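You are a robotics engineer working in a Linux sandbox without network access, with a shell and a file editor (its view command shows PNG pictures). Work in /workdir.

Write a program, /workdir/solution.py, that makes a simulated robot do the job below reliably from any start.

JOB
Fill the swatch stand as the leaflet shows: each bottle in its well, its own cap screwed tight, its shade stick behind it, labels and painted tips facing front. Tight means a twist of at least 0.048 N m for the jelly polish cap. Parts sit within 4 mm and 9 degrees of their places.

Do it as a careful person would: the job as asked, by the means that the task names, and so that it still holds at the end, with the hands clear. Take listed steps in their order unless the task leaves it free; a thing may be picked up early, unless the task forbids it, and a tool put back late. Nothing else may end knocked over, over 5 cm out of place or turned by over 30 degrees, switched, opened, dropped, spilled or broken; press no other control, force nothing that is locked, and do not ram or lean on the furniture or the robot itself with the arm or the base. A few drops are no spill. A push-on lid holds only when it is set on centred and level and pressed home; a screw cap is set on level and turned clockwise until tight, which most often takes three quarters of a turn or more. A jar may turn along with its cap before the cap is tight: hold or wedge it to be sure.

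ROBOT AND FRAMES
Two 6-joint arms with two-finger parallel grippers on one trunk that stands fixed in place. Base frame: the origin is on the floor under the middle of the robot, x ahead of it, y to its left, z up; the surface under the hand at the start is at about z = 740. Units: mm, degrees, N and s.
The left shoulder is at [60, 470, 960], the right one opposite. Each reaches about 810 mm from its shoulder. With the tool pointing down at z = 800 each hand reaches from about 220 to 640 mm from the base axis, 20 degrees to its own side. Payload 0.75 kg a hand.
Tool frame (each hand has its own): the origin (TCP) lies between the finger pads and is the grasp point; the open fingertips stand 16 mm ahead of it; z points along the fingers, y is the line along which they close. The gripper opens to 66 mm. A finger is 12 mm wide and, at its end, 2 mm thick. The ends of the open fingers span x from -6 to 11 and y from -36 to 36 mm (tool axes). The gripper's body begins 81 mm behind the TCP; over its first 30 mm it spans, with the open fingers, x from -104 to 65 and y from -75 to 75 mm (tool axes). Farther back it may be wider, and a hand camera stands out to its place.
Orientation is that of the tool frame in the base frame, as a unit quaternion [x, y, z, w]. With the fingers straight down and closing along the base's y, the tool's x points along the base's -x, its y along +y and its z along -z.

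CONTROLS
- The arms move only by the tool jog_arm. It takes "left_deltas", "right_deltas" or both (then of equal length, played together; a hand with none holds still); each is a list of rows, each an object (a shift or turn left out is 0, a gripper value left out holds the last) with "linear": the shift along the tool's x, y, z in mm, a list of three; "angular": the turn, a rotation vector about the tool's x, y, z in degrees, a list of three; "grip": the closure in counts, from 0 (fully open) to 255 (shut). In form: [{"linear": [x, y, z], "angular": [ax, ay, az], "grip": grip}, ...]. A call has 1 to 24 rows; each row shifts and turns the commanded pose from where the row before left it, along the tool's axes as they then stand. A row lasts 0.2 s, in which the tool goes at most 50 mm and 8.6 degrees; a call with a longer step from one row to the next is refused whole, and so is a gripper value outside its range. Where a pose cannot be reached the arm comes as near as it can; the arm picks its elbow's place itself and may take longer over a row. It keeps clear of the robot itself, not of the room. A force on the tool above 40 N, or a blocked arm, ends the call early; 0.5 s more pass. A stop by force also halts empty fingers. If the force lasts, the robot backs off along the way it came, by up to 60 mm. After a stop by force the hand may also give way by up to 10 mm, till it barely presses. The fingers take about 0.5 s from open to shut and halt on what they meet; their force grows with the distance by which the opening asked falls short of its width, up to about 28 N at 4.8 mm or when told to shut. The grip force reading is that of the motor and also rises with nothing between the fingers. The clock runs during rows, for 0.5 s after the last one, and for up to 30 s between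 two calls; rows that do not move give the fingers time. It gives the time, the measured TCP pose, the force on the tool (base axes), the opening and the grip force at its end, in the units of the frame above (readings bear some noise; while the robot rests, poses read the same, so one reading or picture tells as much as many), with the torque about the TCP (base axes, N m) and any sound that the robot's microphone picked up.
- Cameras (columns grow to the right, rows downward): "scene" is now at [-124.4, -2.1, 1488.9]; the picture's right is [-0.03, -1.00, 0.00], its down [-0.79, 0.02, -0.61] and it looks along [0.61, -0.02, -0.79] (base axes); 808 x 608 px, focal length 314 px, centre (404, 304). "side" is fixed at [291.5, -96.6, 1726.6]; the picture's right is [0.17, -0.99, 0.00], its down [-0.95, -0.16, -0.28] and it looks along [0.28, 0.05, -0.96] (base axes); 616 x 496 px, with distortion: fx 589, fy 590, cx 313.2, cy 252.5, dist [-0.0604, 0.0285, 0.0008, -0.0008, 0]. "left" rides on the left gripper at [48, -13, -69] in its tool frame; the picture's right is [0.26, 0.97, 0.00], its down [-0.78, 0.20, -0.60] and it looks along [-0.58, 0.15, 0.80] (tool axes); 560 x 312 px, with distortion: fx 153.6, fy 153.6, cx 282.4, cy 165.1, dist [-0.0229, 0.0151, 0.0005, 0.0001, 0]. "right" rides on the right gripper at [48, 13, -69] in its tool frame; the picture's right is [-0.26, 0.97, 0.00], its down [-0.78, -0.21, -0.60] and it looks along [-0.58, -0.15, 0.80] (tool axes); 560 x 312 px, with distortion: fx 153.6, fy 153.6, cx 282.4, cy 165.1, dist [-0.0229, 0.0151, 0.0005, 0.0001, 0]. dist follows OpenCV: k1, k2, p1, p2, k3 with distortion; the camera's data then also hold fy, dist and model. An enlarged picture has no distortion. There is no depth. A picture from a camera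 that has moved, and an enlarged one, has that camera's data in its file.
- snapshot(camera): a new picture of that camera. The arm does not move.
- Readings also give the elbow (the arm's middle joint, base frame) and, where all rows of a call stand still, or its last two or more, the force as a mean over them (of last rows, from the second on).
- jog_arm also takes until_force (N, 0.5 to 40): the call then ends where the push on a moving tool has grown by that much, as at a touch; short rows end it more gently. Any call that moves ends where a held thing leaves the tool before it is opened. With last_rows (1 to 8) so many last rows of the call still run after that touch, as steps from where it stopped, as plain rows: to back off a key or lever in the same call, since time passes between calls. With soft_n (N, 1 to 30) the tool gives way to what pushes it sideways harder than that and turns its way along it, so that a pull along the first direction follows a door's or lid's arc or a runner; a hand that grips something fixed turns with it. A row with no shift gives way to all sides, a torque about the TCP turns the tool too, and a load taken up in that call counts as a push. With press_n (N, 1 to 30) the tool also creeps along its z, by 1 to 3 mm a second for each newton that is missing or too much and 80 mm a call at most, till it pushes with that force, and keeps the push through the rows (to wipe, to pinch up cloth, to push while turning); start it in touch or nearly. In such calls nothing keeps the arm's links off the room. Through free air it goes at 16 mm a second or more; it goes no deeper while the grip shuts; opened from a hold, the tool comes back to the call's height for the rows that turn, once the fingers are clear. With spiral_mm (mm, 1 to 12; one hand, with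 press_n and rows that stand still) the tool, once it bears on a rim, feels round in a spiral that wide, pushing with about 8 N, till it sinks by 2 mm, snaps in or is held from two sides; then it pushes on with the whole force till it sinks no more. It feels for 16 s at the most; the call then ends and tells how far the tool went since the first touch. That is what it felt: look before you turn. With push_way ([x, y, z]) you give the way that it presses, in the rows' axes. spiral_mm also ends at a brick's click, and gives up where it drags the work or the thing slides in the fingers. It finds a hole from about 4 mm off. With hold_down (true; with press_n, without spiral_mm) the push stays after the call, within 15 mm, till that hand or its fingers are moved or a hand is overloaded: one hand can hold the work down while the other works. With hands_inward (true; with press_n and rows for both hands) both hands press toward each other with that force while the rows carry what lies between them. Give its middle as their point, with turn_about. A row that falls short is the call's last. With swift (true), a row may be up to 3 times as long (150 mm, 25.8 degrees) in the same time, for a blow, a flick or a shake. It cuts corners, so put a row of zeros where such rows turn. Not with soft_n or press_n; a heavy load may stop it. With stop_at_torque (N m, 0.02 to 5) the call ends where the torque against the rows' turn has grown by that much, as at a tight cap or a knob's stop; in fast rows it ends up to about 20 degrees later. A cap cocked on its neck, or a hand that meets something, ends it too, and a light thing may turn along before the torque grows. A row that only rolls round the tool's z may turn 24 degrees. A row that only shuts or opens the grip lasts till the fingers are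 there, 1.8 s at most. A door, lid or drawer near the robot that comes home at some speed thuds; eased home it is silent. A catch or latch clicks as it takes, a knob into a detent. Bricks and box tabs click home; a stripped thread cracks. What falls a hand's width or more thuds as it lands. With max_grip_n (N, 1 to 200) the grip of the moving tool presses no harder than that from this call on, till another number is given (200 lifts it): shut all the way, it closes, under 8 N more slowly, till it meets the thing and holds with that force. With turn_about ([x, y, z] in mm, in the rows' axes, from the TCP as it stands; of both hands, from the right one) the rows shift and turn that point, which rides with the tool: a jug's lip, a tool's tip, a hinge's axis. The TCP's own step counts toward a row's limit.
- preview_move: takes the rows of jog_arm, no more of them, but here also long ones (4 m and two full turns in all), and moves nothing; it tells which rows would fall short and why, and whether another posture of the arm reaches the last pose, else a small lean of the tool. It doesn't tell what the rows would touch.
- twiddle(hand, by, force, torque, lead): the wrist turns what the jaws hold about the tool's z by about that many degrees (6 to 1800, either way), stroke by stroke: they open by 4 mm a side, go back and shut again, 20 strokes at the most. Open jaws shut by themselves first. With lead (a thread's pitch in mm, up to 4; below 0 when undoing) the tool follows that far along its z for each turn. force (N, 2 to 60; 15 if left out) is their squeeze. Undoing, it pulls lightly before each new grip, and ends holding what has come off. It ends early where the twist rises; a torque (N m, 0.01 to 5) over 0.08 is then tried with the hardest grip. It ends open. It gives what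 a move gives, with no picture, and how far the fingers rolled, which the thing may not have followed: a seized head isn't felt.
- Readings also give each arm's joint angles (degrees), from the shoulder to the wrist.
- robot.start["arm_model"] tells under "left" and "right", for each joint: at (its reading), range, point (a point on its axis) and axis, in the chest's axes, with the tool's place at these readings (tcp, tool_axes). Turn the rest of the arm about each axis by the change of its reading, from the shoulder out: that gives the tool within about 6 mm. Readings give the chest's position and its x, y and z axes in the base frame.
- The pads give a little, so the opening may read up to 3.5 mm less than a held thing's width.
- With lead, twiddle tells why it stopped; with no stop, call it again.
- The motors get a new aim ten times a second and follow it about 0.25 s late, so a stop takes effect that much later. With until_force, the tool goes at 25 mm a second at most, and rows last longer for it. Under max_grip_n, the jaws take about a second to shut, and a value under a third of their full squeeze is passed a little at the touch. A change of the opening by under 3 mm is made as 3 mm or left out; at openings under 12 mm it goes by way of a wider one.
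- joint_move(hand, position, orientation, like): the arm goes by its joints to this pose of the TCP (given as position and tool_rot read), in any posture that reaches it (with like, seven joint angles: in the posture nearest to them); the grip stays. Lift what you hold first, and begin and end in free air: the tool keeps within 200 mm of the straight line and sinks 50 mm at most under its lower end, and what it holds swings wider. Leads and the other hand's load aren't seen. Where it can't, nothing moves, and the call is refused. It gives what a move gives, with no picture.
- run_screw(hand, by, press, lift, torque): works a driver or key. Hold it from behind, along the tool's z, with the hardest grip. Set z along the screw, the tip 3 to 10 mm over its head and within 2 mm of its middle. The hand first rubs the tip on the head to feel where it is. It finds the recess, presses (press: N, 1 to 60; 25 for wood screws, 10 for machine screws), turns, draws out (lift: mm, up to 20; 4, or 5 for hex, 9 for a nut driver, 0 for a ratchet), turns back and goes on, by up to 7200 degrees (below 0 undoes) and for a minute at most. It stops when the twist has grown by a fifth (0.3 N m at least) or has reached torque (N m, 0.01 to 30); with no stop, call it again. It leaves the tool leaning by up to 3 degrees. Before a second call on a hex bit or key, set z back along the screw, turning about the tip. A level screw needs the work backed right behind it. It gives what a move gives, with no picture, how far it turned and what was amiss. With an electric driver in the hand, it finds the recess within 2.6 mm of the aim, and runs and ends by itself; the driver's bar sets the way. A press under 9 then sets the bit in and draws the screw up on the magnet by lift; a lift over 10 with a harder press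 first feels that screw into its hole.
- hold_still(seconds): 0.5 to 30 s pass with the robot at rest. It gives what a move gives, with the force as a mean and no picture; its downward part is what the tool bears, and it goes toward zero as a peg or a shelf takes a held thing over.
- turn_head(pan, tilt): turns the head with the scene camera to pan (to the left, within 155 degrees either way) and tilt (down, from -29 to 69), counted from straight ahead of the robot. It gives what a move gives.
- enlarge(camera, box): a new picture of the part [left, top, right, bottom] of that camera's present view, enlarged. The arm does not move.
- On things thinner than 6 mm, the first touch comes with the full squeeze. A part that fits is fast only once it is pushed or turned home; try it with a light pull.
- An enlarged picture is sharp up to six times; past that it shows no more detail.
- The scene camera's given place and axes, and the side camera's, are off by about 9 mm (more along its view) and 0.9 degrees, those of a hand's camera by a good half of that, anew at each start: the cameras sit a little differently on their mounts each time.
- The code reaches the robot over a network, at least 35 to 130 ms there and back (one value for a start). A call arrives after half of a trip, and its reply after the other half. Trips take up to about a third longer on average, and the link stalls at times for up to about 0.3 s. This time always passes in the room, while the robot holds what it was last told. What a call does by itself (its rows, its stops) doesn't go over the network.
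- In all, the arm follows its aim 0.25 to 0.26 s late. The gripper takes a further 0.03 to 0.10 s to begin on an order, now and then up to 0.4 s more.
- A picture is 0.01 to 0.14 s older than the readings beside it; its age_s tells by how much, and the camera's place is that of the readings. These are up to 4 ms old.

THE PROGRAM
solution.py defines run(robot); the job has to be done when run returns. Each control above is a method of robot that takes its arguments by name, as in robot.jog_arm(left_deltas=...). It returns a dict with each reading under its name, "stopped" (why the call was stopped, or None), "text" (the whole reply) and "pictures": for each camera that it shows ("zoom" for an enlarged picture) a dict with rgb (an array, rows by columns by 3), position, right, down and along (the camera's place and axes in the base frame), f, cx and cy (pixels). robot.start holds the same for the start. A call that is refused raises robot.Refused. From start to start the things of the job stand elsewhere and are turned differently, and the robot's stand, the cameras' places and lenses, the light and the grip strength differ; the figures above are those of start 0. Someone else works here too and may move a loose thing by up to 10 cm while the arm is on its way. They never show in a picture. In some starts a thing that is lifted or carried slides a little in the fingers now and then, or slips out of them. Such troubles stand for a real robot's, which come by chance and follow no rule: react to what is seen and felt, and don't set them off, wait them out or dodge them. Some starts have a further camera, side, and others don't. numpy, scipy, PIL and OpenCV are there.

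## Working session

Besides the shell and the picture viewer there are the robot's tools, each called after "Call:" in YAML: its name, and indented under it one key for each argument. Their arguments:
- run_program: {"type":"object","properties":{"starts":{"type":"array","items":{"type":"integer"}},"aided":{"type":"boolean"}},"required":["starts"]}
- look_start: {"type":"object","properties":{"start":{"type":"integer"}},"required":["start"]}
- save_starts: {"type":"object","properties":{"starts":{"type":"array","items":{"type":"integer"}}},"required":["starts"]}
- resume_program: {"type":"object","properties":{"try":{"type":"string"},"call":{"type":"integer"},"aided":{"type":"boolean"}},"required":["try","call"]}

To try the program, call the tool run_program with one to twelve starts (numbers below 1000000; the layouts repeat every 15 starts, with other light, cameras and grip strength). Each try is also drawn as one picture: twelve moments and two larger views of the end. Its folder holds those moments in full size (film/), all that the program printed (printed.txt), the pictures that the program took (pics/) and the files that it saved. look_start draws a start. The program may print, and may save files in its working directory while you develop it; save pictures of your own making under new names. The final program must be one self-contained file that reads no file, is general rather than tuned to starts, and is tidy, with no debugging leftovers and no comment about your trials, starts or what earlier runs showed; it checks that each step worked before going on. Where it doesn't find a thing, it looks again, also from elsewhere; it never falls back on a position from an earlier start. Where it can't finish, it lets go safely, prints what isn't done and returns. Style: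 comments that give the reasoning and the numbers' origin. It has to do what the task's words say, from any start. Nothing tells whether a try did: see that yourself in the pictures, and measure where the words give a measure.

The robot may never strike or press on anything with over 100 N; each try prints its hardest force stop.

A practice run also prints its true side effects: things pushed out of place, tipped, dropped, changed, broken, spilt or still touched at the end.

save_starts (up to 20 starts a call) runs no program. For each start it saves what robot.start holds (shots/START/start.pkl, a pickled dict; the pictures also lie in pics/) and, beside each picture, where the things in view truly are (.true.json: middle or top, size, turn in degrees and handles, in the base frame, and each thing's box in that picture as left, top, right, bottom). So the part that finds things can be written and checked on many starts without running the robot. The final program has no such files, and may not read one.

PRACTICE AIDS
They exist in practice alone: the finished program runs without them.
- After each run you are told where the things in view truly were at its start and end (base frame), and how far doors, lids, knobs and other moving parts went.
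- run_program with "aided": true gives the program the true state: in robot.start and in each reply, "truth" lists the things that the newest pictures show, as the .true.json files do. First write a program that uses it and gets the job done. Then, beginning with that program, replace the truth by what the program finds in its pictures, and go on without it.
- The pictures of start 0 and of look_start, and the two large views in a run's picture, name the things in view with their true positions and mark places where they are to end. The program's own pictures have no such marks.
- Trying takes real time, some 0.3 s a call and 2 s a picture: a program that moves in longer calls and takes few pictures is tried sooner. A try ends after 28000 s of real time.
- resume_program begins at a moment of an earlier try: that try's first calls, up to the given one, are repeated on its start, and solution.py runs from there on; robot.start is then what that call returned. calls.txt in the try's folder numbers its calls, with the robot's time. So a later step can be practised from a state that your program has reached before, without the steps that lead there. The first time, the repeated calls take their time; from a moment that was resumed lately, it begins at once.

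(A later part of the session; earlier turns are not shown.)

```bash
cd /workdir; cat src/a_geom.py src/b_model.py
```

```text
import math
from collections import namedtuple
from functools import cached_property
from itertools import product

import cv2
import numpy as np
from scipy.ndimage import gaussian_filter1d
from scipy.spatial import ConvexHull
from scipy.spatial.distance import cdist
from scipy.spatial.transform import Rotation

# --------------------------------------------------------------------------------------
# Poses: 4 x 4 matrices, in mm and degrees
# --------------------------------------------------------------------------------------
X, Y, Z = np.eye(3)
HERE = np.eye(4)
RAD = math.pi / 180


def turn(vector):
    """The rotation matrix of a rotation vector."""
    return cv2.Rodrigues(np.asarray(vector, float) * RAD)[0]


def turn_of(matrix):
    """The rotation vector of a rotation matrix (or of a pose)."""
    return Rotation.from_matrix(matrix[:3, :3]).as_rotvec() / RAD


def pose(rotation=np.eye(3), position=(0, 0, 0)):
    result = np.eye(4)
    result[:3, :3], result[:3, 3] = rotation, position
    return result


def shift(vector):
    return pose(position=vector)


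def above(frame, height):
    return shift(height * Z) @ frame


def inverse(frame):
    return pose(frame[:3, :3].T, -frame[:3, :3].T @ frame[:3, 3])


def apply(frame, points):
    return np.asarray(points) @ frame[:3, :3].T + frame[:3, 3]


def unit(vectors):
    return vectors / (np.linalg.norm(vectors, axis=-1, keepdims=True) + 1e-12)


def motion(twist, pivot):
    """The motion that turns about pivot by twist[:3] and then shifts by twist[3:]."""
    rotation = turn(twist[:3])
    return pose(rotation, pivot + twist[3:] - rotation @ pivot)


def twist_between(start, end, point=(0, 0, 0)):
    """Turn from one pose to another, and the shift of a point that rides with them."""
    return np.r_[turn_of(end @ inverse(start)), apply(end, point) - apply(start, point)]


def between(start, end, share):
    return motion(share * twist_between(start, end), start[:3, 3]) @ start


def repivot(old, new):
    """The matrix that turns a small twist about one pivot into the same twist about another."""
    result = np.eye(6)
    result[3:, :3] = np.cross(np.eye(3), new - old).T * RAD
    return result


def spread(turns, shifts, axes=np.eye(3)):
    """The covariance of a twist, from standard deviations about and along the given axes."""
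    both = np.kron(np.eye(2), axes)
    return both @ np.diag(np.r_[turns * np.ones(3), shifts * np.ones(3)] ** 2) @ both.T


def yaw_of(frame):
    return math.atan2(frame[1, 0], frame[0, 0]) / RAD


def hand_pose(position, yaw=0, tilt=0):
    """Fingers down, swung forward by tilt, then turned about the vertical by yaw."""
    return pose(turn(yaw * Z) @ turn((180 - tilt) * Y), position)


# --------------------------------------------------------------------------------------
# Shapes: everything is made of convex solids
# --------------------------------------------------------------------------------------
class Solid:
    """A convex solid, with its planes and with marks along its edges.

    step is the way in which the colour changes from the solid to what lies beside it in a
    picture (zero where that isn't known).
    """

    def __init__(self, corners, step=(0, 0, 0), spacing=1.5):
        self.corners = np.array(corners, float)
        self.step = unit(np.array(step, float))
        hull = ConvexHull(self.corners)
        self.planes = np.unique(hull.equations.round(4), axis=0)
        self.middle = (self.corners.min(0) + self.corners.max(0)) / 2
        self.radius = np.linalg.norm(self.corners - self.middle, axis=1).max()
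        marks, left_over = [], spacing / 2
        for face, others in enumerate(hull.neighbors):
            for k, other in enumerate(others):
                normals = hull.equations[[face, other], :3]
                if other > face and normals[0] @ normals[1] < 0.9999:
                    a, b = self.corners[np.delete(hull.simplices[face], k)]
                    length = np.linalg.norm(b - a)
                    marks += [[a + (b - a) * s / length, (b - a) / length, *normals]
                              for s in np.arange(left_over, length, spacing)]
                    left_over = (left_over - length) % spacing
        self.marks = np.array(marks)    # point, direction and the two faces' normals
        self.points = np.vstack([self.corners, self.marks[::math.ceil(4 / spacing), 0]])

    def outline(self, eye):
        """The marks that lie on the outline as seen from eye: point, direction, outward."""
        facing = ((self.marks[:, :1] - eye) * self.marks[:, 2:]).sum(2)
        marks = self.marks[facing[:, 0] * facing[:, 1] < 0]
        return np.stack([marks[:, 0], marks[:, 1], unit(marks[:, 2] + marks[:, 3]),
                         np.tile(self.step, (len(marks), 1))], 1)

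    def distance(self, points):
        """How far the points lie outside (never more than the true distance)."""
        return (points @ self.planes[:, :3].T + self.planes[:, 3]).max(-1)

    def hides(self, eye, points, reach=1.0):
        """Whether the sight lines to the points, lengthened by reach, cut the solid."""
        near = self.planes[:, :3] @ eye + self.planes[:, 3] + 0.1
        rate = (points - eye) @ self.planes[:, :3].T
        rate[abs(rate) < 1e-9] = 1e-9
        crossing = -near / rate
        return (np.where(rate < 0, crossing, 0).max(1).clip(0)
                < np.where(rate > 0, crossing, reach).min(1).clip(None, reach))


def box(xs, ys, zs, **more):
    return Solid([(x, y, z) for x in xs for y in ys for z in zs], **more)


def ring(radius, z, sides=24):
    angles = np.arange(sides) * 2 * math.pi / sides
    return np.c_[radius * np.cos(angles), radius * np.sin(angles), np.full(sides, z)]


def rounded(half_x, half_y, radius, z):
    """The corners of a level rectangle with rounded corners."""
    angles = np.linspace(0, math.pi / 2, 4)
    return np.array([(sx * (half_x - radius + radius * math.cos(a)),
                      sy * (half_y - radius + radius * math.sin(a)), z)
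                     for sx in (1, -1) for sy in (1, -1) for a in angles])


def grid(xs, ys, zs):
    return np.array(list(product(xs, ys, zs)), float)


def gap(movers, fixed, least=25):
    """The least distance between two lists of (solid, pose); below zero where they overlap."""
    middles = np.array([apply(frame, solid.middle) for solid, frame in fixed])
    radii = np.array([solid.radius for solid, _ in fixed])
    for solid, frame in movers:
        apart = np.linalg.norm(middles - apply(frame, solid.middle), axis=1) - radii - solid.radius
        for k in np.flatnonzero(apart < least):
            other, relative = fixed[k][0], inverse(fixed[k][1]) @ frame
            distance = other.distance(apply(relative, solid.points)).min()
            if distance < least + 20:       # else no edge of the other can come nearer
                least = min(least, distance, solid.distance(apply(inverse(relative), other.points)).min())
    return least


# --------------------------------------------------------------------------------------
# Bodies: everything whose pose is learnt from pictures
# --------------------------------------------------------------------------------------
class Belief:
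    """The poses of all bodies and the covariance of all their errors, as one Kalman filter.

    A picture only shows how a body lies to a camera. Whether it was the body, the hand or the
    arm's joints that were off is decided by how sure each of them was.
    """
    pose = HERE     # it bears the bodies that stand on their own

    def __init__(self):
        self.belief, self.bodies, self.doubt = self, [], np.zeros((0, 0))

    def rates(self, pivot):
        return np.zeros((6, len(self.doubt)))

    def refresh(self):
        for body in self.bodies:
            body.refresh()

    def correct(self, change):
        for body in self.bodies:
            body.correct(change[body.span])
        self.refresh()

    def save(self):
        return self.doubt.copy(), [(body.bearer, body.place) for body in self.bodies]

    def restore(self, saved):
        self.doubt = saved[0].copy()
        for body, state in zip(self.bodies, saved[1]):
            body.bearer, body.place = state
        self.refresh()


class Body:
    """It rides at a place on its bearer, and has six of the belief's unknowns: a twist in its own
    frame. Without a bearer its pose is not known."""
    solids, middle = [], np.zeros(3)

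    def __init__(self, bearer, place=HERE):
        self.belief, self.bearer, self.place = bearer.belief, bearer, place
        self.span = slice(len(self.belief.doubt), len(self.belief.doubt) + 6)
        self.belief.doubt = np.pad(self.belief.doubt, (0, 6))
        self.belief.bodies.append(self)
        self.refresh()

    @property
    def shapes(self):
        return [(solid, self.pose) for solid in self.solids] if self.bearer else []

    def refresh(self):
        self.pose = self.bearer.pose @ self.place if self.bearer else None

    def correct(self, change):
        self.place = self.place @ pose(turn(change[:3]), change[3:])

    def own_rates(self, pivot):
        return repivot(self.pose[:3, 3], pivot) @ np.kron(np.eye(2), self.pose[:3, :3])

    def rates(self, pivot):
        """Its twist about pivot for a unit change of each of the belief's unknowns."""
        rates = self.bearer.rates(pivot)
        rates[:, self.span] = self.own_rates(pivot)
        return rates

    def loosen(self, doubt, pivot=None):
        """Add to the doubt of its place the covariance of a twist about pivot, or about its middle."""
        back = np.linalg.inv(self.own_rates(apply(self.pose, self.middle) if pivot is None else pivot))
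        self.belief.doubt[self.span, self.span] += back @ doubt @ back.T

    def scale_doubt(self, factor):
        self.belief.doubt[self.span] *= factor
        self.belief.doubt[:, self.span] *= factor

    def move_to(self, bearer, frame=HERE):
        """Give it a new bearer and pose, as yet without doubt."""
        self.bearer, self.place = bearer, inverse(bearer.pose) @ frame if bearer else HERE
        self.scale_doubt(0)
        self.belief.refresh()


# --------------------------------------------------------------------------------------
# The kit, measured in enlarged pictures. All work is done in the frame in which the kit is
# first seen: its origin is the middle of the row of wells on the stand's top, x points to the
# back, y to the left.
# --------------------------------------------------------------------------------------
NAMES = ('01 Snow', '02 Coral', '03 Ice', '04 Blush', '05 Dusk', '06 Reef')
COLOURS = np.array([(235, 232, 228), (225, 100, 45), (115, 170, 220),
                    (220, 115, 160), (115, 60, 175), (25, 140, 120)], float)
# The colours less their grey. Beside a coloured part its hue fades; beside a white one any
# edge counts.
HUES = unit(COLOURS - COLOURS.mean(1, keepdims=True)) * (np.arange(6) > 0)[:, None]
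LIGHTER, DARKER = np.ones(3), -np.ones(3)
TABLE_Z, MAT_Z, MAT_FRONT = -32.0, -24.0, -95.0
WELLS = [np.array([0, 46 * (2.5 - i), 0]) for i in range(6)]
SLOTS = [well + 44.7 * X for well in WELLS]
LEAFLET = box((145, 400), (-450, 450), (TABLE_Z, 330), spacing=500)     # it stands somewhere in here
PLATFORM = box((-300, 230), (-700, 700), (600, 850), spacing=500)       # the robot's, in the base frame


def patch(middle, half_x, half_y, step, spacing):
    """A flat rectangle on the stand's top."""
    return box(middle[0] + np.array([-half_x, half_x]), middle[1] + np.array([-half_y, half_y]),
               (0, 0.02), step=step, spacing=spacing)


def sliding(angle, distance):
    """The doubt of a thing that may have slid on a level top."""
    return spread((0, 0, angle), (distance, distance, 0))


class Block(Body):
    """A box that bears things, with patches on its top. All but the table lie loose."""

    def __init__(self, bearer, solid, patches=()):
        super().__init__(bearer)
        self.solids, self.patches = [solid], list(patches)
        self.middle, self.top = solid.middle, solid.corners[:, 2].max()

    def marks(self, view, screens):
        return visible_marks(view, self.solids + self.patches, self.pose, screens)

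    def is_under(self, point):
        return self.solids[0].distance(np.r_[apply(inverse(self.pose), point)[:2], self.middle[2]]) < 0


class Kit:
    def __init__(self, belief):
        self.table = Block(belief, box((-400, 400), (-900, 900), (TABLE_Z - 50, TABLE_Z), spacing=500))
        self.mat = Block(belief, box((MAT_FRONT, 124.7), (-309.7, 309.7), (TABLE_Z, MAT_Z), step=LIGHTER, spacing=6))
        bars = [patch(well - 26.2 * X, 1.75, 18.95, (50, 60, 80) - colour, 3) for well, colour in zip(WELLS, COLOURS)]
        holes = ([patch(well, 8.7, 11.75, LIGHTER, 3) for well in WELLS]
                 + [patch(slot, 1.65, 5.75, LIGHTER, 2) for slot in SLOTS])
        self.stand = Block(self.mat, box((-30.4, 60.85), (-141.8, 141.8), (MAT_Z, 0), spacing=4), bars + holes)
        self.rack = Block(self.mat, box((-78, 7.9), (-298.2, -172.4), (MAT_Z, 5.7), step=DARKER, spacing=3))
        self.holders = [Block(self.mat, box((74.8, 96.6), (side * 178.4, side * 298), (MAT_Z, -5.2),
                                            step=DARKER, spacing=3)) for side in (1, -1)]
        self.loose = [self.mat, self.stand, self.rack] + self.holders
        self.blocks = [self.table] + self.loose

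    def block_under(self, point):
        return max((block for block in self.blocks if block.is_under(point)),
                   key=lambda block: block.top, default=self.table)


# --------------------------------------------------------------------------------------
# The hand, in the tool's frame
# --------------------------------------------------------------------------------------
def finger(side, sections, **more):
    """A finger of the shut hand, from cross-sections (z, x from, x to, y from, y to)."""
    return Solid([(x, side * y, z) for z, x0, x1, y0, y1 in sections
                  for x in (x0, x1) for y in (y0, y1)], **more)


# The fingers are wedges that lean inward, so they pinch with their ends.
WEDGE = ((16, -0.3, 9.7, -0.1, 1.55), (-20, -14.1, 15.9, 3.5, 17.6))
PINCH = np.array([4.7, 0, 16])      # the middle between their ends
FINGER_ENDS = {side: finger(side, WEDGE, step=LIGHTER, spacing=1) for side in (1, -1)}
FINGER_ROOTS = {side: finger(side, (WEDGE[1], (-45, -25, 30, 6.5, 26), (-81, -30, 32, 10, 26)), spacing=6)
                for side in (1, -1)}
PALM = [box((-30, 30), (-75, 75), (-160, -81), spacing=12),      # rail and motor
        box((34, 65), (-27, 27), (-100, -62), spacing=6),        # camera
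        box((-104, -30), (-30, 30), (-150, -81), spacing=12)]    # bracket


def finger_shapes(frame, opening, *sets):
    return [(fingers[side], frame @ shift(side * opening / 2 * Y)) for fingers in sets for side in (1, -1)]


def hand_shapes(frame, opening):
    return finger_shapes(frame, opening, FINGER_ENDS, FINGER_ROOTS) + [(solid, frame) for solid in PALM]


def grasp_of(height, yaw, tilt, depth=2):
    """The tool's pose in a part's frame with the fingers' ends depth mm past the part's axis."""
    return hand_pose(height * Z, yaw, tilt) @ shift(depth * Z - PINCH)


# --------------------------------------------------------------------------------------
# The parts. A part's z runs up its axis and its front faces -x.
# --------------------------------------------------------------------------------------
Grasp = namedtuple('Grasp', 'tool width cost final')    # final: the part can be set into its goal so


class Part(Body):
    """What each kind of part tells of itself:

    solids    its shape; the last two have its colour
    middle    its centre of mass; painted is the middle of its colour
    printed   points on its number, and the way in which that faces
    stickers  where it may be white, whichever way it is turned
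    rests     the turns in which it can lie or stand on a level top, the usual one first
    seats     (block, place) of the holes in which it may stand, its goal first; play is the
              doubt of its pose in one
    grasps    with a positive tilt the camera is on the side of its foot
    entries   (a point of it, the height of the mouth that this has to enter at its goal)
    tolerance how well it is lined up over such a mouth in x and y: half of what the mouth allows
    stages    (place on the mat, cost) where it can be put down for a new grip
    lift      how far it has to rise to be well clear of a seat
    """
    spins = [HERE]      # turns that leave it as it is
    stickers = []

    def __init__(self, kit, shade):
        super().__init__(kit.table)
        self.move_to(None)
        self.kit, self.shade, self.name = kit, shade, f'{type(self).__name__.lower()} {NAMES[shade]}'
        self.final_grip = False

    @property
    def seat_poses(self):
        return [block.pose @ place for block, place in self.seats]

    @property
    def goal(self):
        return self.seat_poses[0]

    @property
    def at_rest(self):
        return isinstance(self.bearer, Block)

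    def marks(self, view, screens):
        return visible_marks(view, self.solids, self.pose, screens, True)

    def resting(self, rotation, point, over, level):
        """Its pose when it rests on a level top with a point of it over a place."""
        lowest = min((solid.corners @ rotation[2]).min() for solid in self.solids)
        return pose(rotation, np.r_[over[:2] - (rotation @ point)[:2], level - lowest])

    def fits_seat(self, frame, seat):
        """Whether a pose is one in a seat. There it can't be more than a little out of true."""
        miss = inverse(seat) @ frame
        askew = min(np.linalg.norm(turn_of(miss @ spin)) for spin in self.spins)
        return askew < 15 and np.linalg.norm(miss[:3, 3] * (1, 1, 0.6)) < 4

    def is_at(self, seat):
        return self.at_rest and self.fits_seat(self.pose, seat)

    def lay(self, frame, slack=1.0):
        """Take it to be at rest at about this pose: in a seat, or else on whatever is under it."""
        for (block, _), seat in zip(self.seats, self.seat_poses):
            if self.fits_seat(frame, seat):
                self.move_to(block, seat)
                return self.loosen(self.play, seat[:3, 3])
        over, rotation = apply(frame, self.middle), frame[:3, :3]
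        up = max(((rest @ spin[:3, :3])[2] for rest in self.rests for spin in self.spins), key=rotation[2].dot)
        level = Rotation.align_vectors([Z], [rotation @ up])[0].as_matrix() @ rotation
        block = self.kit.block_under(over)
        self.move_to(block, self.resting(level, self.middle, over, block.top))
        self.loosen(spread((0.5, 0.5, 7), (3, 3, 0.4)) * slack ** 2)


class Bottle(Part):
    """Body and neck; the origin is under its foot."""
    middle, painted, lift = 16 * Z, 18 * Z, 28
    printed = grid([-8], np.arange(-5, 5.1, 0.5), np.arange(16, 26.1, 0.5)), -X
    stickers = [box((side * 7.8, side * 8), (-7.5, 7.5), (9, 26), spacing=9) for side in (1, -1)]
    rests = [np.eye(3), turn(90 * Y), turn(-90 * Y), turn(90 * X), turn(-90 * X)]
    play = spread((1, 1, 4), (0.7, 0.7, 0.3))
    grasps = [Grasp(grasp_of(21, yaw, tilt), 16 if yaw % 180 else 22, yaw % 180 / 60 + abs(tilt - 36) / 60,
                    yaw == 0 and 20 <= tilt <= 60)
              for yaw in (0, 90, 180, 270)
              for tilt in (-90, -70, -55, -25, 0, 12, 20, 28, 36, 44, 52, 60, 75, 90, 110)]
    entries, tolerance = [(0 * Z, 0)], np.array([0.9, 0.9])

    def __init__(self, kit, shade):
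        super().__init__(kit, shade)
        levels = ((2.2, 0), (0.7, 0.9), (0, 2.6), (0, 28.3), (0.8, 30.1), (2.6, 30.9))
        body = [rounded(8 - inset, 11.1 - inset, 3.9 - 0.7 * inset, z) for inset, z in levels]
        self.solids = [Solid(np.vstack(corners), -HUES[shade])
                       for corners in (body, [ring(5.15, 30.5), ring(5.15, 39.8)])]
        self.seats = [(kit.stand, shift(WELLS[shade] - 13 * Z))]

    def stages(self, middle):
        return [(pose(turn(yaw * Z), (x, middle + y, z)), cost)
                for x, z, cost in ((-66, MAT_Z, 0), (-130, TABLE_Z, 0.6), (-180, TABLE_Z, 1))
                for y in (-120, -60, -30, 0, 30, 60, 120) for yaw in range(0, 360, 15)]


class Cap(Part):
    """Body and brush; the origin is the middle of its rim."""
    middle, painted, lift = 15 * Z, 15 * Z, 36
    printed = grid(np.arange(-4, 4.1, 0.5), np.arange(-4, 4.1, 0.5), [34.3]), Z
    stickers = [Solid(np.vstack([ring(6.6, 34.2), ring(6.6, 34.3)]), spacing=9)]
    rests = [turn(90 * Y), turn(180 * Y)]
    spins = [pose(turn(angle * Z)) for angle in range(0, 360, 15)]
    play = spread((1.5, 1.5, 0.1), (1.2, 1.2, 1.5))
    grasps = [Grasp(grasp_of(21, 0, tilt), 16.4, abs(tilt - 32) / 60, 12 <= tilt <= 65)
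              for tilt in (-90, -70, -55, 0, 12, 20, 28, 36, 44, 52, 58, 65, 75, 90, 110, 130)]
    entries, tolerance = [(-24 * Z, 27), (0 * Z, 27)], np.array([0.7, 0.7])

    def __init__(self, kit, shade, bottle):
        super().__init__(kit, shade)
        self.solids = [Solid(np.vstack(corners), -HUES[shade]) for corners in (
            [ring(8.2, 0), ring(8.2, 33.7), ring(7.6, 34.3)], [ring(1.5, 0.4, 8), ring(1.5, -24, 8)])]
        # Set on, its rim is at 22; tight, at 18.
        self.seats = [(kit.stand, shift(WELLS[shade] + 20 * Z))] + [
            (kit.rack, shift(hole)) for hole in grid((-60.5, -10.5), (-190, -235, -280), [kit.rack.top])]
        self.bottle = bottle

    @property
    def goal(self):
        """It follows the bottle's neck, since the bottle has play in its well."""
        seat = self.seat_poses[0]
        if self.bottle.is_at(self.bottle.goal):
            seat[:2, 3] = apply(self.bottle.pose, 40 * Z)[:2]
        return seat

    def stages(self, middle):
        """It can only be laid on its side, where it may roll, so these are dear."""
        return [(self.resting(turn(yaw * Z) @ self.rests[0], self.middle, np.array([-170, middle + y]), TABLE_Z), 4)
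                for y in (-150, 0, 150) for yaw in range(0, 360, 30)]


class Stick(Part):
    """A clear blade and the two halves of an arched, painted tip; the origin is under its foot."""
    middle, painted, lift = 47 * Z, 88 * Z, 28
    printed = grid([-0.7], np.arange(-4, 4.1, 0.4), np.arange(51, 63.1, 0.4)), -X
    rests = [turn(90 * Y), turn(-90 * Y)]
    play = spread((1.2, 1.5, 3), (0.6, 0.5, 0.4))
    # Held any higher, its foot is out of the camera's view.
    grasps = [Grasp(grasp_of(69, 0, tilt, 3), 10.3, abs(tilt - 40) / 40, tilt <= 68)
              for tilt in (28, 36, 44, 50, 56, 62, 68, 75)]
    entries, tolerance = [(0 * Z, 0)], np.array([0.45, 0.9])

    def __init__(self, kit, shade):
        super().__init__(kit, shade)
        # Only the foot and the tip show where it is lengthwise, so they get the most marks.
        blade = [Solid([(x, side * y, z) for x in (-0.7, 0.7) for side in (1, -1) for y, z in edge], spacing=spacing)
                 for edge, spacing in ((((3.7, 0), (5.15, 1.6), (5.15, 5)), 0.6),
                                       (((5.15, 2), (5.15, 73.5), (2.5, 78)), 2))]
        arch = ((-1.5, -0.3, 75.9), (-1.2, 2, 76.2), (-0.1, 4.2, 77.4), (0.9, 5.45, 79.3))
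        halves = [[(x + d, side * y, z) for x, y, low in arch for d in (0, 0.5) for z in (low, 100)]
                  for side in (1, -1)]
        self.solids = blade + [Solid(half, -HUES[shade], 0.8) for half in halves]
        # In the holders the sticks lean forward by their play.
        self.seats = [(kit.stand, shift(SLOTS[shade] - 18 * Z))] + [
            (holder, pose(turn(-2.3 * Y), (84.3, side * y, -21.6)))
            for holder, side in zip(kit.holders, (1, -1)) for y in (195, 238, 281)]

    def stages(self, middle):
        """It is laid face up on the mat with its upper part over the front edge, where the
        fingers can reach round it. Its centre of mass stays 11 mm inside of that edge."""
        return [(pose(turn(yaw * Z) @ self.rests[0], (MAT_FRONT, middle + y, MAT_Z + 0.7)) @ shift(-58 * Z), 0)
                for y in range(-60, 61, 15) for yaw in (145, 155, 165, 195, 205, 215)]
```

```bash
cd /workdir; cat src/c_vision.py
```

```text
# --------------------------------------------------------------------------------------
# Seeing: the outlines of the solids are laid onto the edges in a picture
# --------------------------------------------------------------------------------------
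def camera_pose(picture):
    u, _, v = np.linalg.svd(np.array([picture['right'], picture['down'], picture['along']]).T)
    return pose(u @ v, picture['position'])


class Camera(Body):
    """grey is the colour of the bare table in it, by which its cast and brightness are evened out."""
    TABLE_GREY = 150

    def __init__(self, robot, name, bearer, place):
        super().__init__(bearer, place)
        self.robot, self.name, self.grey = robot, name, self.TABLE_GREY

    def look(self, focal=0, points=None):
        """A view of that focal length round points, or a wider one if it takes that to show them."""
        whole = self.robot.start['pictures'][self.name]
        size = np.array(whole['rgb'].shape[1::-1])
        local = Z[None] if points is None else apply(inverse(self.pose), points)
        pixels = (whole['f'] * local[:, :2] / local[:, 2:].clip(1) + (whole['cx'], whole['cy'])).clip(0, size)
        span = size / np.clip(min(focal / whole['f'], *(size / (np.ptp(pixels, axis=0) + 1))), 1, 6)
        corner = np.clip((pixels.min(0) + pixels.max(0) - span) / 2, 0, size - span)
        corners = [int(value) for value in (*corner, *(corner + span))]
        return View(self.robot.enlarge(camera=self.name, box=corners)['pictures']['zoom'], self)


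class View:
    """An enlarged picture; these have no distortion. It is good for as long as its camera stays."""

    def __init__(self, picture, camera):
        self.picture, self.camera = picture, camera
        self.image = (picture['rgb'] * (camera.TABLE_GREY / camera.grey)).astype(np.float32)
        self.size = np.array(self.image.shape[1::-1])
        self.focal = picture['f']
        self.centre = np.array([picture['cx'], picture['cy']]) - 0.5    # pixel middles

    @property
    def pose(self):
        return self.camera.pose

    @property
    def pixels(self):
        return np.dstack(np.meshgrid(*map(np.arange, self.size)))

    @cached_property
    def colours(self):
        """For each pixel its chroma and its shade: 0 for grey and white, -1 for other colours."""
        smooth = cv2.GaussianBlur(self.image, (0, 0), 0.8)
        grey = smooth.mean(2)
        chroma = np.linalg.norm(smooth - grey[..., None], axis=2)
        hues = smooth @ HUES.T.astype(np.float32)
        plain = chroma < np.maximum(0.15 * grey, 11)        # what the cast and the grain make
        return chroma, np.select([plain, hues.max(2) > 0.9 * chroma], [0, hues.argmax(2)], -1)

    def cover(self, shapes):
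        """Which pixels lie within the outlines of (solid, pose) pairs."""
        mask = np.zeros(self.image.shape[:2], np.uint8)
        for solid, frame in shapes:
            corners = self.project(apply(frame, solid.corners))[0].clip(-9999, 9999)
            cv2.fillConvexPoly(mask, cv2.convexHull(corners.round().astype(np.int32)), 1)
        return mask > 0

    def project(self, points):
        """Pixels and depths of points."""
        local = (points - self.pose[:3, 3]) @ self.pose[:3, :3]
        depth = np.maximum(local[..., 2], 1e-3)
        return self.centre + self.focal * local[..., :2] / depth[..., None], depth

    def shows(self, points, border=4):
        pixels, depth = self.project(points)
        return ((pixels > border) & (pixels < self.size - 1 - border)).all(-1) & (depth > 20)

    def on_level(self, pixels, z):
        """The points at height z that these pixels show."""
        flat = (pixels - self.centre) / self.focal
        rays = np.concatenate([flat, np.ones_like(flat[..., :1])], -1) @ self.pose[:3, :3].T
        return self.pose[:3, 3] + rays * (z - self.pose[2, 3]) / rays[..., 2:]

    def sample(self, pixels, image=None):
        image = self.image if image is None else image
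        grid = pixels.reshape(len(pixels), -1, 2).astype(np.float32)
        values = cv2.remap(image, grid, None, cv2.INTER_LINEAR, borderMode=cv2.BORDER_REPLICATE)
        return values.reshape(pixels.shape[:-1] + image.shape[2:])

    def normals(self, marks):
        """Pixels of outline marks, and the outward unit normals there."""
        pixels = self.project(marks[:, 0])[0]
        along = unit(self.project(marks[:, 0] + 0.05 * marks[:, 1])[0] - pixels)
        outward = self.project(marks[:, 0] + 0.05 * marks[:, 2])[0] - pixels
        normals = along[:, ::-1] * (1, -1)
        return pixels, normals * np.sign((normals * outward).sum(1, keepdims=True))

    def edges(self, marks, radius):
        """For each mark the nearest fitting edge within radius pixels: pixel, normal, weight."""
        pixels, normals = self.normals(marks)
        across = np.arange(-radius - 3, radius + 3.1, 0.5)
        lines = pixels[:, None] + across[:, None] * normals[:, None]
        aside = 1.5 * normals[:, None, ::-1] * (1, -1)
        profile = sum(self.sample(lines + k * aside) for k in (-1, 0, 1)) / 3
        slope = 2 * gaussian_filter1d(profile, 1.6, axis=1, order=1)
        step = marks[:, 3:]
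        strength = np.where(step.any(2), (slope * step).sum(2).clip(0), np.linalg.norm(slope, axis=2))
        peaks = (strength >= np.roll(strength, 1, 1)) & (strength > np.roll(strength, -1, 1))
        merit = (np.sqrt(strength) * np.exp(-0.5 * (across / radius) ** 2)
                 * (peaks & (abs(across) <= radius)))
        best, rows = merit.argmax(1).clip(1, len(across) - 2), np.arange(len(marks))
        before, peak, after = (strength[rows, best + k] for k in (-1, 0, 1))
        vertex = (0.5 * (before - after) / np.minimum(before - 2 * peak + after, -1e-6)).clip(-1, 1)
        # The grain makes slopes of about one grey level a pixel; ten are a clear edge.
        weights = ((peak - 1.5) / 10).clip(0, 1) * (merit.max(1) > 0)
        return pixels + (across[best] + vertex / 2)[:, None] * normals, normals, weights

    def evidence(self, marks, points, blur):
        """How well the marks lie on edges (0 to 1), for many sets of their points."""
        pixels, steps = self.project(points)[0], marks[:, 3]
        left, top = low = (pixels.min((0, 1)) - 4 * blur).clip(0, self.size - 8).astype(int)
        right, bottom = (pixels.max((0, 1)) + 4 * blur).clip(low + 8, self.size).astype(int)
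        smooth = cv2.GaussianBlur(self.image[top:bottom, left:right], (0, 0), blur)
        normals, fit = self.normals(marks)[1], np.zeros(points.shape[:2])
        for step in np.unique(steps, axis=0):
            chosen = (steps == step).all(1)
            channel = smooth @ (step if step.any() else unit(LIGHTER)).astype(np.float32)
            across, down = (cv2.Sobel(channel, -1, *order, scale=blur / 8) for order in ((1, 0), (0, 1)))
            slopes = np.dstack([across, down]) / np.sqrt(across ** 2 + down ** 2 + 9)[..., None]
            slope = np.einsum('smk,mk->sm', self.sample(pixels[:, chosen] - low, slopes), normals[chosen])
            fit[:, chosen] = slope.clip(0) ** 2 if step.any() else 0.6 * slope ** 2
        return fit * ((pixels > 0) & (pixels < self.size)).all(-1)


def moved(frame, marks):
    """Outline marks after a motion."""
    result = marks.copy()
    result[:, :3] = marks[:, :3] @ frame[:3, :3].T
    result[:, 0] += frame[:3, 3]
    return result


def hidden(eye, points, screens):
    """Which points are hidden from eye by any of the (solid, pose) pairs."""
    result = np.zeros(len(points), bool)
    middles = np.array([apply(frame, solid.middle) - eye for solid, frame in screens]).reshape(-1, 3)
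    asides = (middles ** 2).sum(1)[:, None] - (middles @ unit(points - eye).T) ** 2
    for (solid, frame), aside in zip(screens, asides):
        near = aside < solid.radius ** 2
        if near.any():
            back = inverse(frame)
            result[near] |= solid.hides(apply(back, eye), apply(back, points[near]))
    return result


def visible_marks(view, solids, frame, screens, alike=False):
    """The outline marks that a view shows of solids at a pose. Between solids that are alike
    in colour there is no edge."""
    eye = apply(inverse(frame), view.pose[:3, 3])
    marks = [solid.outline(eye) for solid in solids]
    if alike:
        marks = [m[~np.any([other.hides(eye, m[:, 0], 9 if (other.step == solid.step).all() else 1)
                            for other in solids], 0)] for solid, m in zip(solids, marks)]
    marks = moved(frame, np.concatenate(marks))
    marks = marks[view.shows(marks[:, 0])]
    return marks[~hidden(view.pose[:3, 3], marks[:, 0], screens)]


def pixel_rates(view, points, normals, pivot):
    """How fast points move along the normals in the picture as a twist about pivot grows."""
    pixels, depth = view.project(points)
    outward = ((pixels - view.centre) * normals).sum(1)
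    rates = np.c_[view.focal * normals, -outward] / depth[:, None] @ view.pose[:3, :3].T
    return np.c_[np.cross(points - pivot, rates) * RAD, rates]


def sweep(view, marks, middle, reach):
    """The level motion that lays marks best on edges, of all within reach mm and 30 degrees."""
    marks = marks[::1 + len(marks) // 250]
    steps = np.linspace(-reach, reach, 71)
    places, best = grid(steps, steps, [0]), (-1, None)
    for yaw in range(-30, 31, 2):
        turned = motion(np.r_[yaw * Z, 0 * Z], middle)
        fits = view.evidence(moved(turned, marks), apply(turned, marks[:, 0]) + places[:, None], 2.5).mean(1)
        if fits.max() > best[0]:
            best = fits.max(), shift(places[fits.argmax()]) @ turned
    return best[1]


def rough_twist(view, marks, pivot, doubt):
    """Find the twist that lays marks on edges by drawing many and breeding from the best."""
    random = np.random.default_rng(0)
    marks = marks[random.permutation(len(marks))[:200]]
    rates = pixel_rates(view, marks[:, 0], view.normals(marks)[1], pivot)
    stiffness, best, scatter = np.linalg.inv(doubt), np.zeros((1, 6)), doubt
    for stage in range(7):
        width = math.sqrt(np.percentile((rates @ scatter * rates).sum(1), 75))      # in pixels
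        if width < 1.5:
            break
        count = int(np.clip(150 * width, 400, 800 if stage else 3000))
        twists = best[random.integers(len(best), size=count)]
        twists[len(best):] += random.multivariate_normal(
            np.zeros(6), scatter / (4 if stage else 1), count - len(best), check_valid='ignore')
        turns = Rotation.from_rotvec(-twists[:, :3] * RAD).as_matrix()
        fits = view.evidence(marks, (marks[:, 0] - pivot) @ turns + pivot + twists[:, None, 3:],
                             np.clip(width / 3, 1, 7))
        merit = min(len(marks), 100) * fits.mean(1) - 0.5 * (twists @ stiffness * twists).sum(1)
        best = twists[np.argsort(-merit)[:30]]
        scatter = np.cov(best.T) + doubt / 2000
    return best[0]


def align(view, marks_at, pivot, doubt):
    """Move a model onto the edges in a view.

    marks_at(twist) gives the model's visible marks after a twist about pivot, whose covariance is
    doubt. Gives the twist, its new covariance and the share of the marks that then lie on edges.
    """
    twist, stiffness = np.zeros(6), np.linalg.inv(doubt)
    for radius in (None, 5, 3, 2):
        marks = marks_at(twist)
        if len(marks) < 8:
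            return np.zeros(6), doubt, 0.0
        if not radius:
            twist = rough_twist(view, marks, pivot, doubt)
            continue
        unmoved = apply(inverse(motion(twist, pivot)), marks[:, 0])
        found, normals, clarity = view.edges(marks, radius)
        # Blur and the model's own faults shift all edges of a neighbourhood alike, outward or
        # inward, by about 0.3 pixels or 0.15 mm.
        bias = np.hypot(0.3, 0.15 * view.focal / view.project(marks[:, 0])[1])
        shared = np.outer(bias, bias) * np.exp(-cdist(unmoved, unmoved, 'sqeuclidean') / 400)
        for _ in range(4):
            points = apply(motion(twist, pivot), unmoved)
            rates = pixel_rates(view, points, normals, pivot + twist[3:])
            misses = ((found - view.project(points)[0]) * normals).sum(1)
            weights = clarity / (1 + (4 * misses / radius) ** 2)        # these shut out false edges
            weighted = np.linalg.solve(shared + np.diag(1 / (weights + 1e-6)), rates).T
            covariance = np.linalg.inv(weighted @ rates + stiffness)
            twist = twist + covariance @ (weighted @ misses - stiffness @ twist)
    return twist, covariance, float(np.mean((clarity > 0.1) & (abs(misses) < 1.2)))
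```

```bash
cd /workdir; cat src/d_arm.py
```

```text
# --------------------------------------------------------------------------------------
# The arm
# --------------------------------------------------------------------------------------
UPPER_ARM, ELBOW_BEND = math.hypot(60, 300), math.atan2(60, 300)
FOREARM, HAND = 300.0, 199.8        # link lengths, as in robot.start['arm_model']
# Joint ranges, a little inside of the told ones. The elbow stays off 11, where the arm is
# stretched, and the wrist's bend off zero, where its two rolls flip. A degree counts the more
# the farther it moves the hand.
LOWEST = np.array([-171, -100, 18, -171, 14, -171])
HIGHEST = np.array([171, 69, 174, 171, 120, 171])
WEIGHTS = np.array([2.5, 2.5, 0.7, 1, 1, 1])


class Trouble(Exception):
    """A step did not work out."""


def shoulder_of(side):
    return np.array([60, side * 470, 960])


def chain(side, joints):
    """Tool pose in the base frame, and a point and the axis of each joint."""
    steps = ((-side * Z, shoulder_of(side)), (Y, (0, 0, 0)), (Y, (60, 0, 300)),
             (-side * Z, (0, 0, FOREARM)), (Y, (0, 0, 0)), (-side * Z, (0, 0, 0)))
    frame, points, axes = np.eye(4), [], []
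    for (axis, offset), angle in zip(steps, joints):
        frame = frame @ pose(turn(axis * angle), offset)
        points.append(frame[:3, 3])
        axes.append(frame[:3, :3] @ axis)
    return frame @ shift(HAND * Z), np.array(points), np.array(axes)


def joints_of(side, tool):
    """The joint angles for tool poses in the base frame; out of reach, the arm is stretched."""
    x, y, z = np.moveaxis(tool[..., :3, 3] - HAND * tool[..., :3, 2] - shoulder_of(side), -1, 0)
    span = np.sqrt(x * x + y * y + z * z).clip(50, UPPER_ARM + FOREARM - 0.01)
    waist = np.arctan2(y, x)
    upper = np.arctan2(np.hypot(x, y), z) - np.arccos((UPPER_ARM ** 2 + span ** 2 - FOREARM ** 2) / (2 * UPPER_ARM * span))
    fore = upper + np.arccos((span ** 2 - UPPER_ARM ** 2 - FOREARM ** 2) / (2 * UPPER_ARM * FOREARM))
    # The tool's x and z axes as seen from the forearm give the wrist's three angles.
    ahead, aside, up = np.moveaxis(tool[..., :3, :3], (-2, -1), (0, 1))
    ahead, aside = np.cos(waist) * ahead + np.sin(waist) * aside, np.cos(waist) * aside - np.sin(waist) * ahead
    across, along = np.cos(fore) * ahead - np.sin(fore) * up, np.sin(fore) * ahead + np.cos(fore) * up
    return np.stack([-side * waist, upper - ELBOW_BEND, fore - upper + ELBOW_BEND,
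                     -side * np.arctan2(aside[2], across[2]), np.arccos(along[2].clip(-1, 1)),
                     -side * np.arctan2(along[1], -along[0])], -1) / RAD


def eased(count):
    """Shares of a way that start and stop gently."""
    shares = np.arange(1, count + 1) / count
    return shares ** 2 * (3 - 2 * shares)


class Hand(Body):
    """Its place on the wrist is what the joints' biases leave unexplained. That changes with the
    posture, so it fades as the arm moves on."""
    DOUBT = spread(0.25, 0.9)
    middle, opening = PINCH, 66

    def marks(self, view, screens):
        marks = np.concatenate([visible_marks(view, [solid], frame, [])
                                for solid, frame in finger_shapes(self.pose, self.opening, FINGER_ENDS)])
        return marks[apply(inverse(self.pose), marks[:, 0])[:, 2] > -19]

    def fade(self, kept):
        self.place = between(HERE, self.place, kept)
        self.scale_doubt(kept)
        self.loosen((1 - kept ** 2) * self.DOUBT)
        self.belief.refresh()


class Arm(Body):
    """One arm. As a body it is the wrist, and its place is the bias of each joint's reading.

    A joint comes to rest off its command: by a sag, and by its friction against the way in which
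    it last went (both measured in free air). The commands are sent ahead by these.
    """
    SAG = np.array([0, 0.18, 0.15, 0, 0, 0])
    FRICTION = np.array([0.15, 0.82, 0.5, 0.15, 0.2, 0.12])
    WEIGHT = np.array([0, 0.55, 0, 0, 0, 0])                    # more of both, times the shoulder's sine
    FINE = [0, 1, 4]                                            # waist, shoulder and the wrist's bend
    SMALLEST = np.array([0.03, 0.03, 0.06, 0.2, 0.1, 0.3])      # steps of about 0.3 mm at the fingers

    def __init__(self, robot, belief, name):
        self.robot, self.name, self.side = robot, name, 1 if name == 'left' else -1
        self.joints, self.ways, self.surplus = np.zeros((3, 6))
        super().__init__(Body(belief), np.zeros(6))
        self.base, self.hand = self.bearer, Hand(self)
        belief.doubt[self.span, self.span] = np.diag(np.array([0.3, 1, 1.2, 3, 2, 2.5]) ** 2)
        self.read(robot.start)
        self.hand.fade(0)
        self.aim = self.reading                 # the commanded pose, in the base frame
        self.camera = Camera(robot, name, self.hand, inverse(self.reading) @ camera_pose(robot.start['pictures'][name]))
        self.parked = joints_of(self.side, hand_pose((300, self.side * 400, 1000)))

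    def refresh(self):
        tool, self.points, self.axes = chain(self.side, self.joints + self.place)
        self.pose = self.bearer.pose @ tool

    def correct(self, change):
        self.place = self.place + change

    def own_rates(self, pivot):
        points, axes = apply(self.base.pose, self.points), self.axes @ self.base.pose[:3, :3].T
        return np.c_[axes, np.cross(axes, pivot - points) * RAD].T

    def read(self, reply):
        self.reading = pose(Rotation.from_quat(reply[self.name + '_tool_rot']).as_matrix(),
                            reply[self.name + '_position'])
        # The joints read to 0.1 degrees, which is a millimetre at the hand; the position refines them.
        joints = np.delete(reply[self.name + '_joint angles'], 2)
        tool, points, axes = chain(self.side, joints)
        rates = np.cross(axes, tool[:3, 3] - points).T * RAD
        self.joints = joints + np.linalg.pinv(rates) @ (self.reading - tool)[:3, 3]
        self.hand.opening = reply[self.name + '_gripper_width']
        self.torque = np.array(reply[self.name + '_wrist_torque'])
        self.belief.refresh()

    @property
    def tool(self):
        return self.hand.pose

    @property
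    def load(self):
        return next((body for body in self.belief.bodies if body.bearer is self.hand and body.solids), None)

    def tool_at(self, joints):
        return self.base.pose @ chain(self.side, joints + self.place)[0] @ self.hand.place

    def joints_for(self, tool):
        return joints_of(self.side, inverse(self.base.pose) @ tool @ inverse(self.hand.place)) - self.place

    def reserve(self, tool):
        """How far all joints stay within their ranges at tool poses."""
        joints = self.joints_for(tool)
        return (WEIGHTS * np.minimum(joints - LOWEST, HIGHEST - joints)).min(-1)

    # ---- moving
    def rows_to(self, aim):
        """Rows that take the command to aim, within a row's limits of 50 mm and 8.6 degrees."""
        twist, rows = twist_between(self.aim, aim), []
        count = math.ceil(max(np.linalg.norm(twist[:3]) / 8, np.linalg.norm(twist[3:]) / 48, 1e-6))
        for k in range(count):
            goal = between(self.aim, aim, 1 / (count - k))
            step, self.aim = inverse(self.aim) @ goal, goal
            rows.append({'linear': step[:3, 3].tolist(), 'angular': turn_of(step).tolist()})
        return rows

    def jog(self, rows, **options):
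        for first in range(0, len(rows), 24):
            before = self.joints
            reply = self.robot.jog_arm(**{self.name + '_deltas': rows[first:first + 24]}, **options)
            self.read(reply)
            self.hand.fade(math.exp(-0.03 - np.linalg.norm(self.joints - before) / 60))
            if reply['stopped']:
                self.aim, self.surplus = self.reading, np.zeros(6)
                raise Trouble(f'the {self.name} arm was {reply["stopped"]}')

    def command_for(self, joints):
        weight = self.WEIGHT * math.sin(joints[1] * RAD)
        return joints - self.SAG - weight + self.ways * (self.FRICTION + weight) + self.surplus

    def follow(self, path, free=True, boldness=1.0):
        """Go through joint angles, a row for each. What a joint has fallen short by in free air is
        added to its commands for as long as it goes on the same way."""
        rows, passed = [], self.joints
        for joints in np.clip(path, LOWEST - 2, HIGHEST):
            moving = abs(joints - passed) > self.SMALLEST
            turning = moving & ((joints - passed) * self.ways <= 0)
            self.ways = np.where(turning, boldness * np.sign(joints - passed), self.ways)
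            self.surplus, passed = self.surplus * ~turning, np.where(moving, joints, passed)
            rows += self.rows_to(chain(self.side, self.command_for(joints))[0])
        self.jog(rows + [{}])
        if free:
            self.surplus = (self.surplus + joints_of(self.side, self.aim) - self.command_for(self.joints)).clip(-1.5, 1.5)

    def nudge(self, steps):
        """Turn the fine joints a little. Joints move in jerks of up to 3 mm at the hand, and creep
        while their friction is strained; so those that are not needed are eased, and stay put."""
        change = np.zeros(6)
        change[self.FINE] = np.sign(steps) * np.maximum(np.abs(steps), 1.2 * self.SMALLEST[self.FINE])
        self.ways = self.ways * (change != 0)
        self.follow([self.joints + share * change for share in eased(1 + int(abs(change[1]) / 0.3))], boldness=0.7)

    def swing(self, *stops):
        """Go from one set of joint angles to the next, at up to 150 mm and 35 degrees a second."""
        path = [self.joints]
        for joints in stops:
            start = path[-1]
            distance = np.linalg.norm(twist_between(self.tool_at(start), self.tool_at(joints))[3:])
            count = 2 + int(max(distance / 20, abs(joints - start).max() / 4.5))
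            path += [start + share * (joints - start) for share in eased(count)]
        self.follow(path[1:])

    def line(self, tool, stride=6.0, free=True):
        """Go straight to a pose, by about stride mm a row."""
        start = self.tool
        twist = twist_between(start, tool)
        count = 2 + int(max(np.linalg.norm(twist[3:]) / stride, np.linalg.norm(twist[:3]) / 4))
        self.follow([self.joints_for(between(start, tool, share)) for share in eased(count)], free)

    def settle(self, tool, point=PINCH, tolerance=1.0, tries=3):
        """Correct till a point of the hand is within tolerance sideways (twice that in height)."""
        for _ in range(tries):
            miss = twist_between(self.tool, tool, point)
            askew = np.linalg.norm(miss[:3]) > 1.2
            if not askew and np.linalg.norm(miss[3:] * (1, 1, 0.5)) < tolerance:
                break
            self.line(tool if askew else shift(miss[3:]) @ self.tool)

    def open_to(self, width):
        if abs(width - self.hand.opening) > 2:
            self.jog([{'grip': round(255 * (1 - min(width, 66) / 66))}])

    def shut(self, force):
        self.jog([{'grip': 255}], max_grip_n=force)
```

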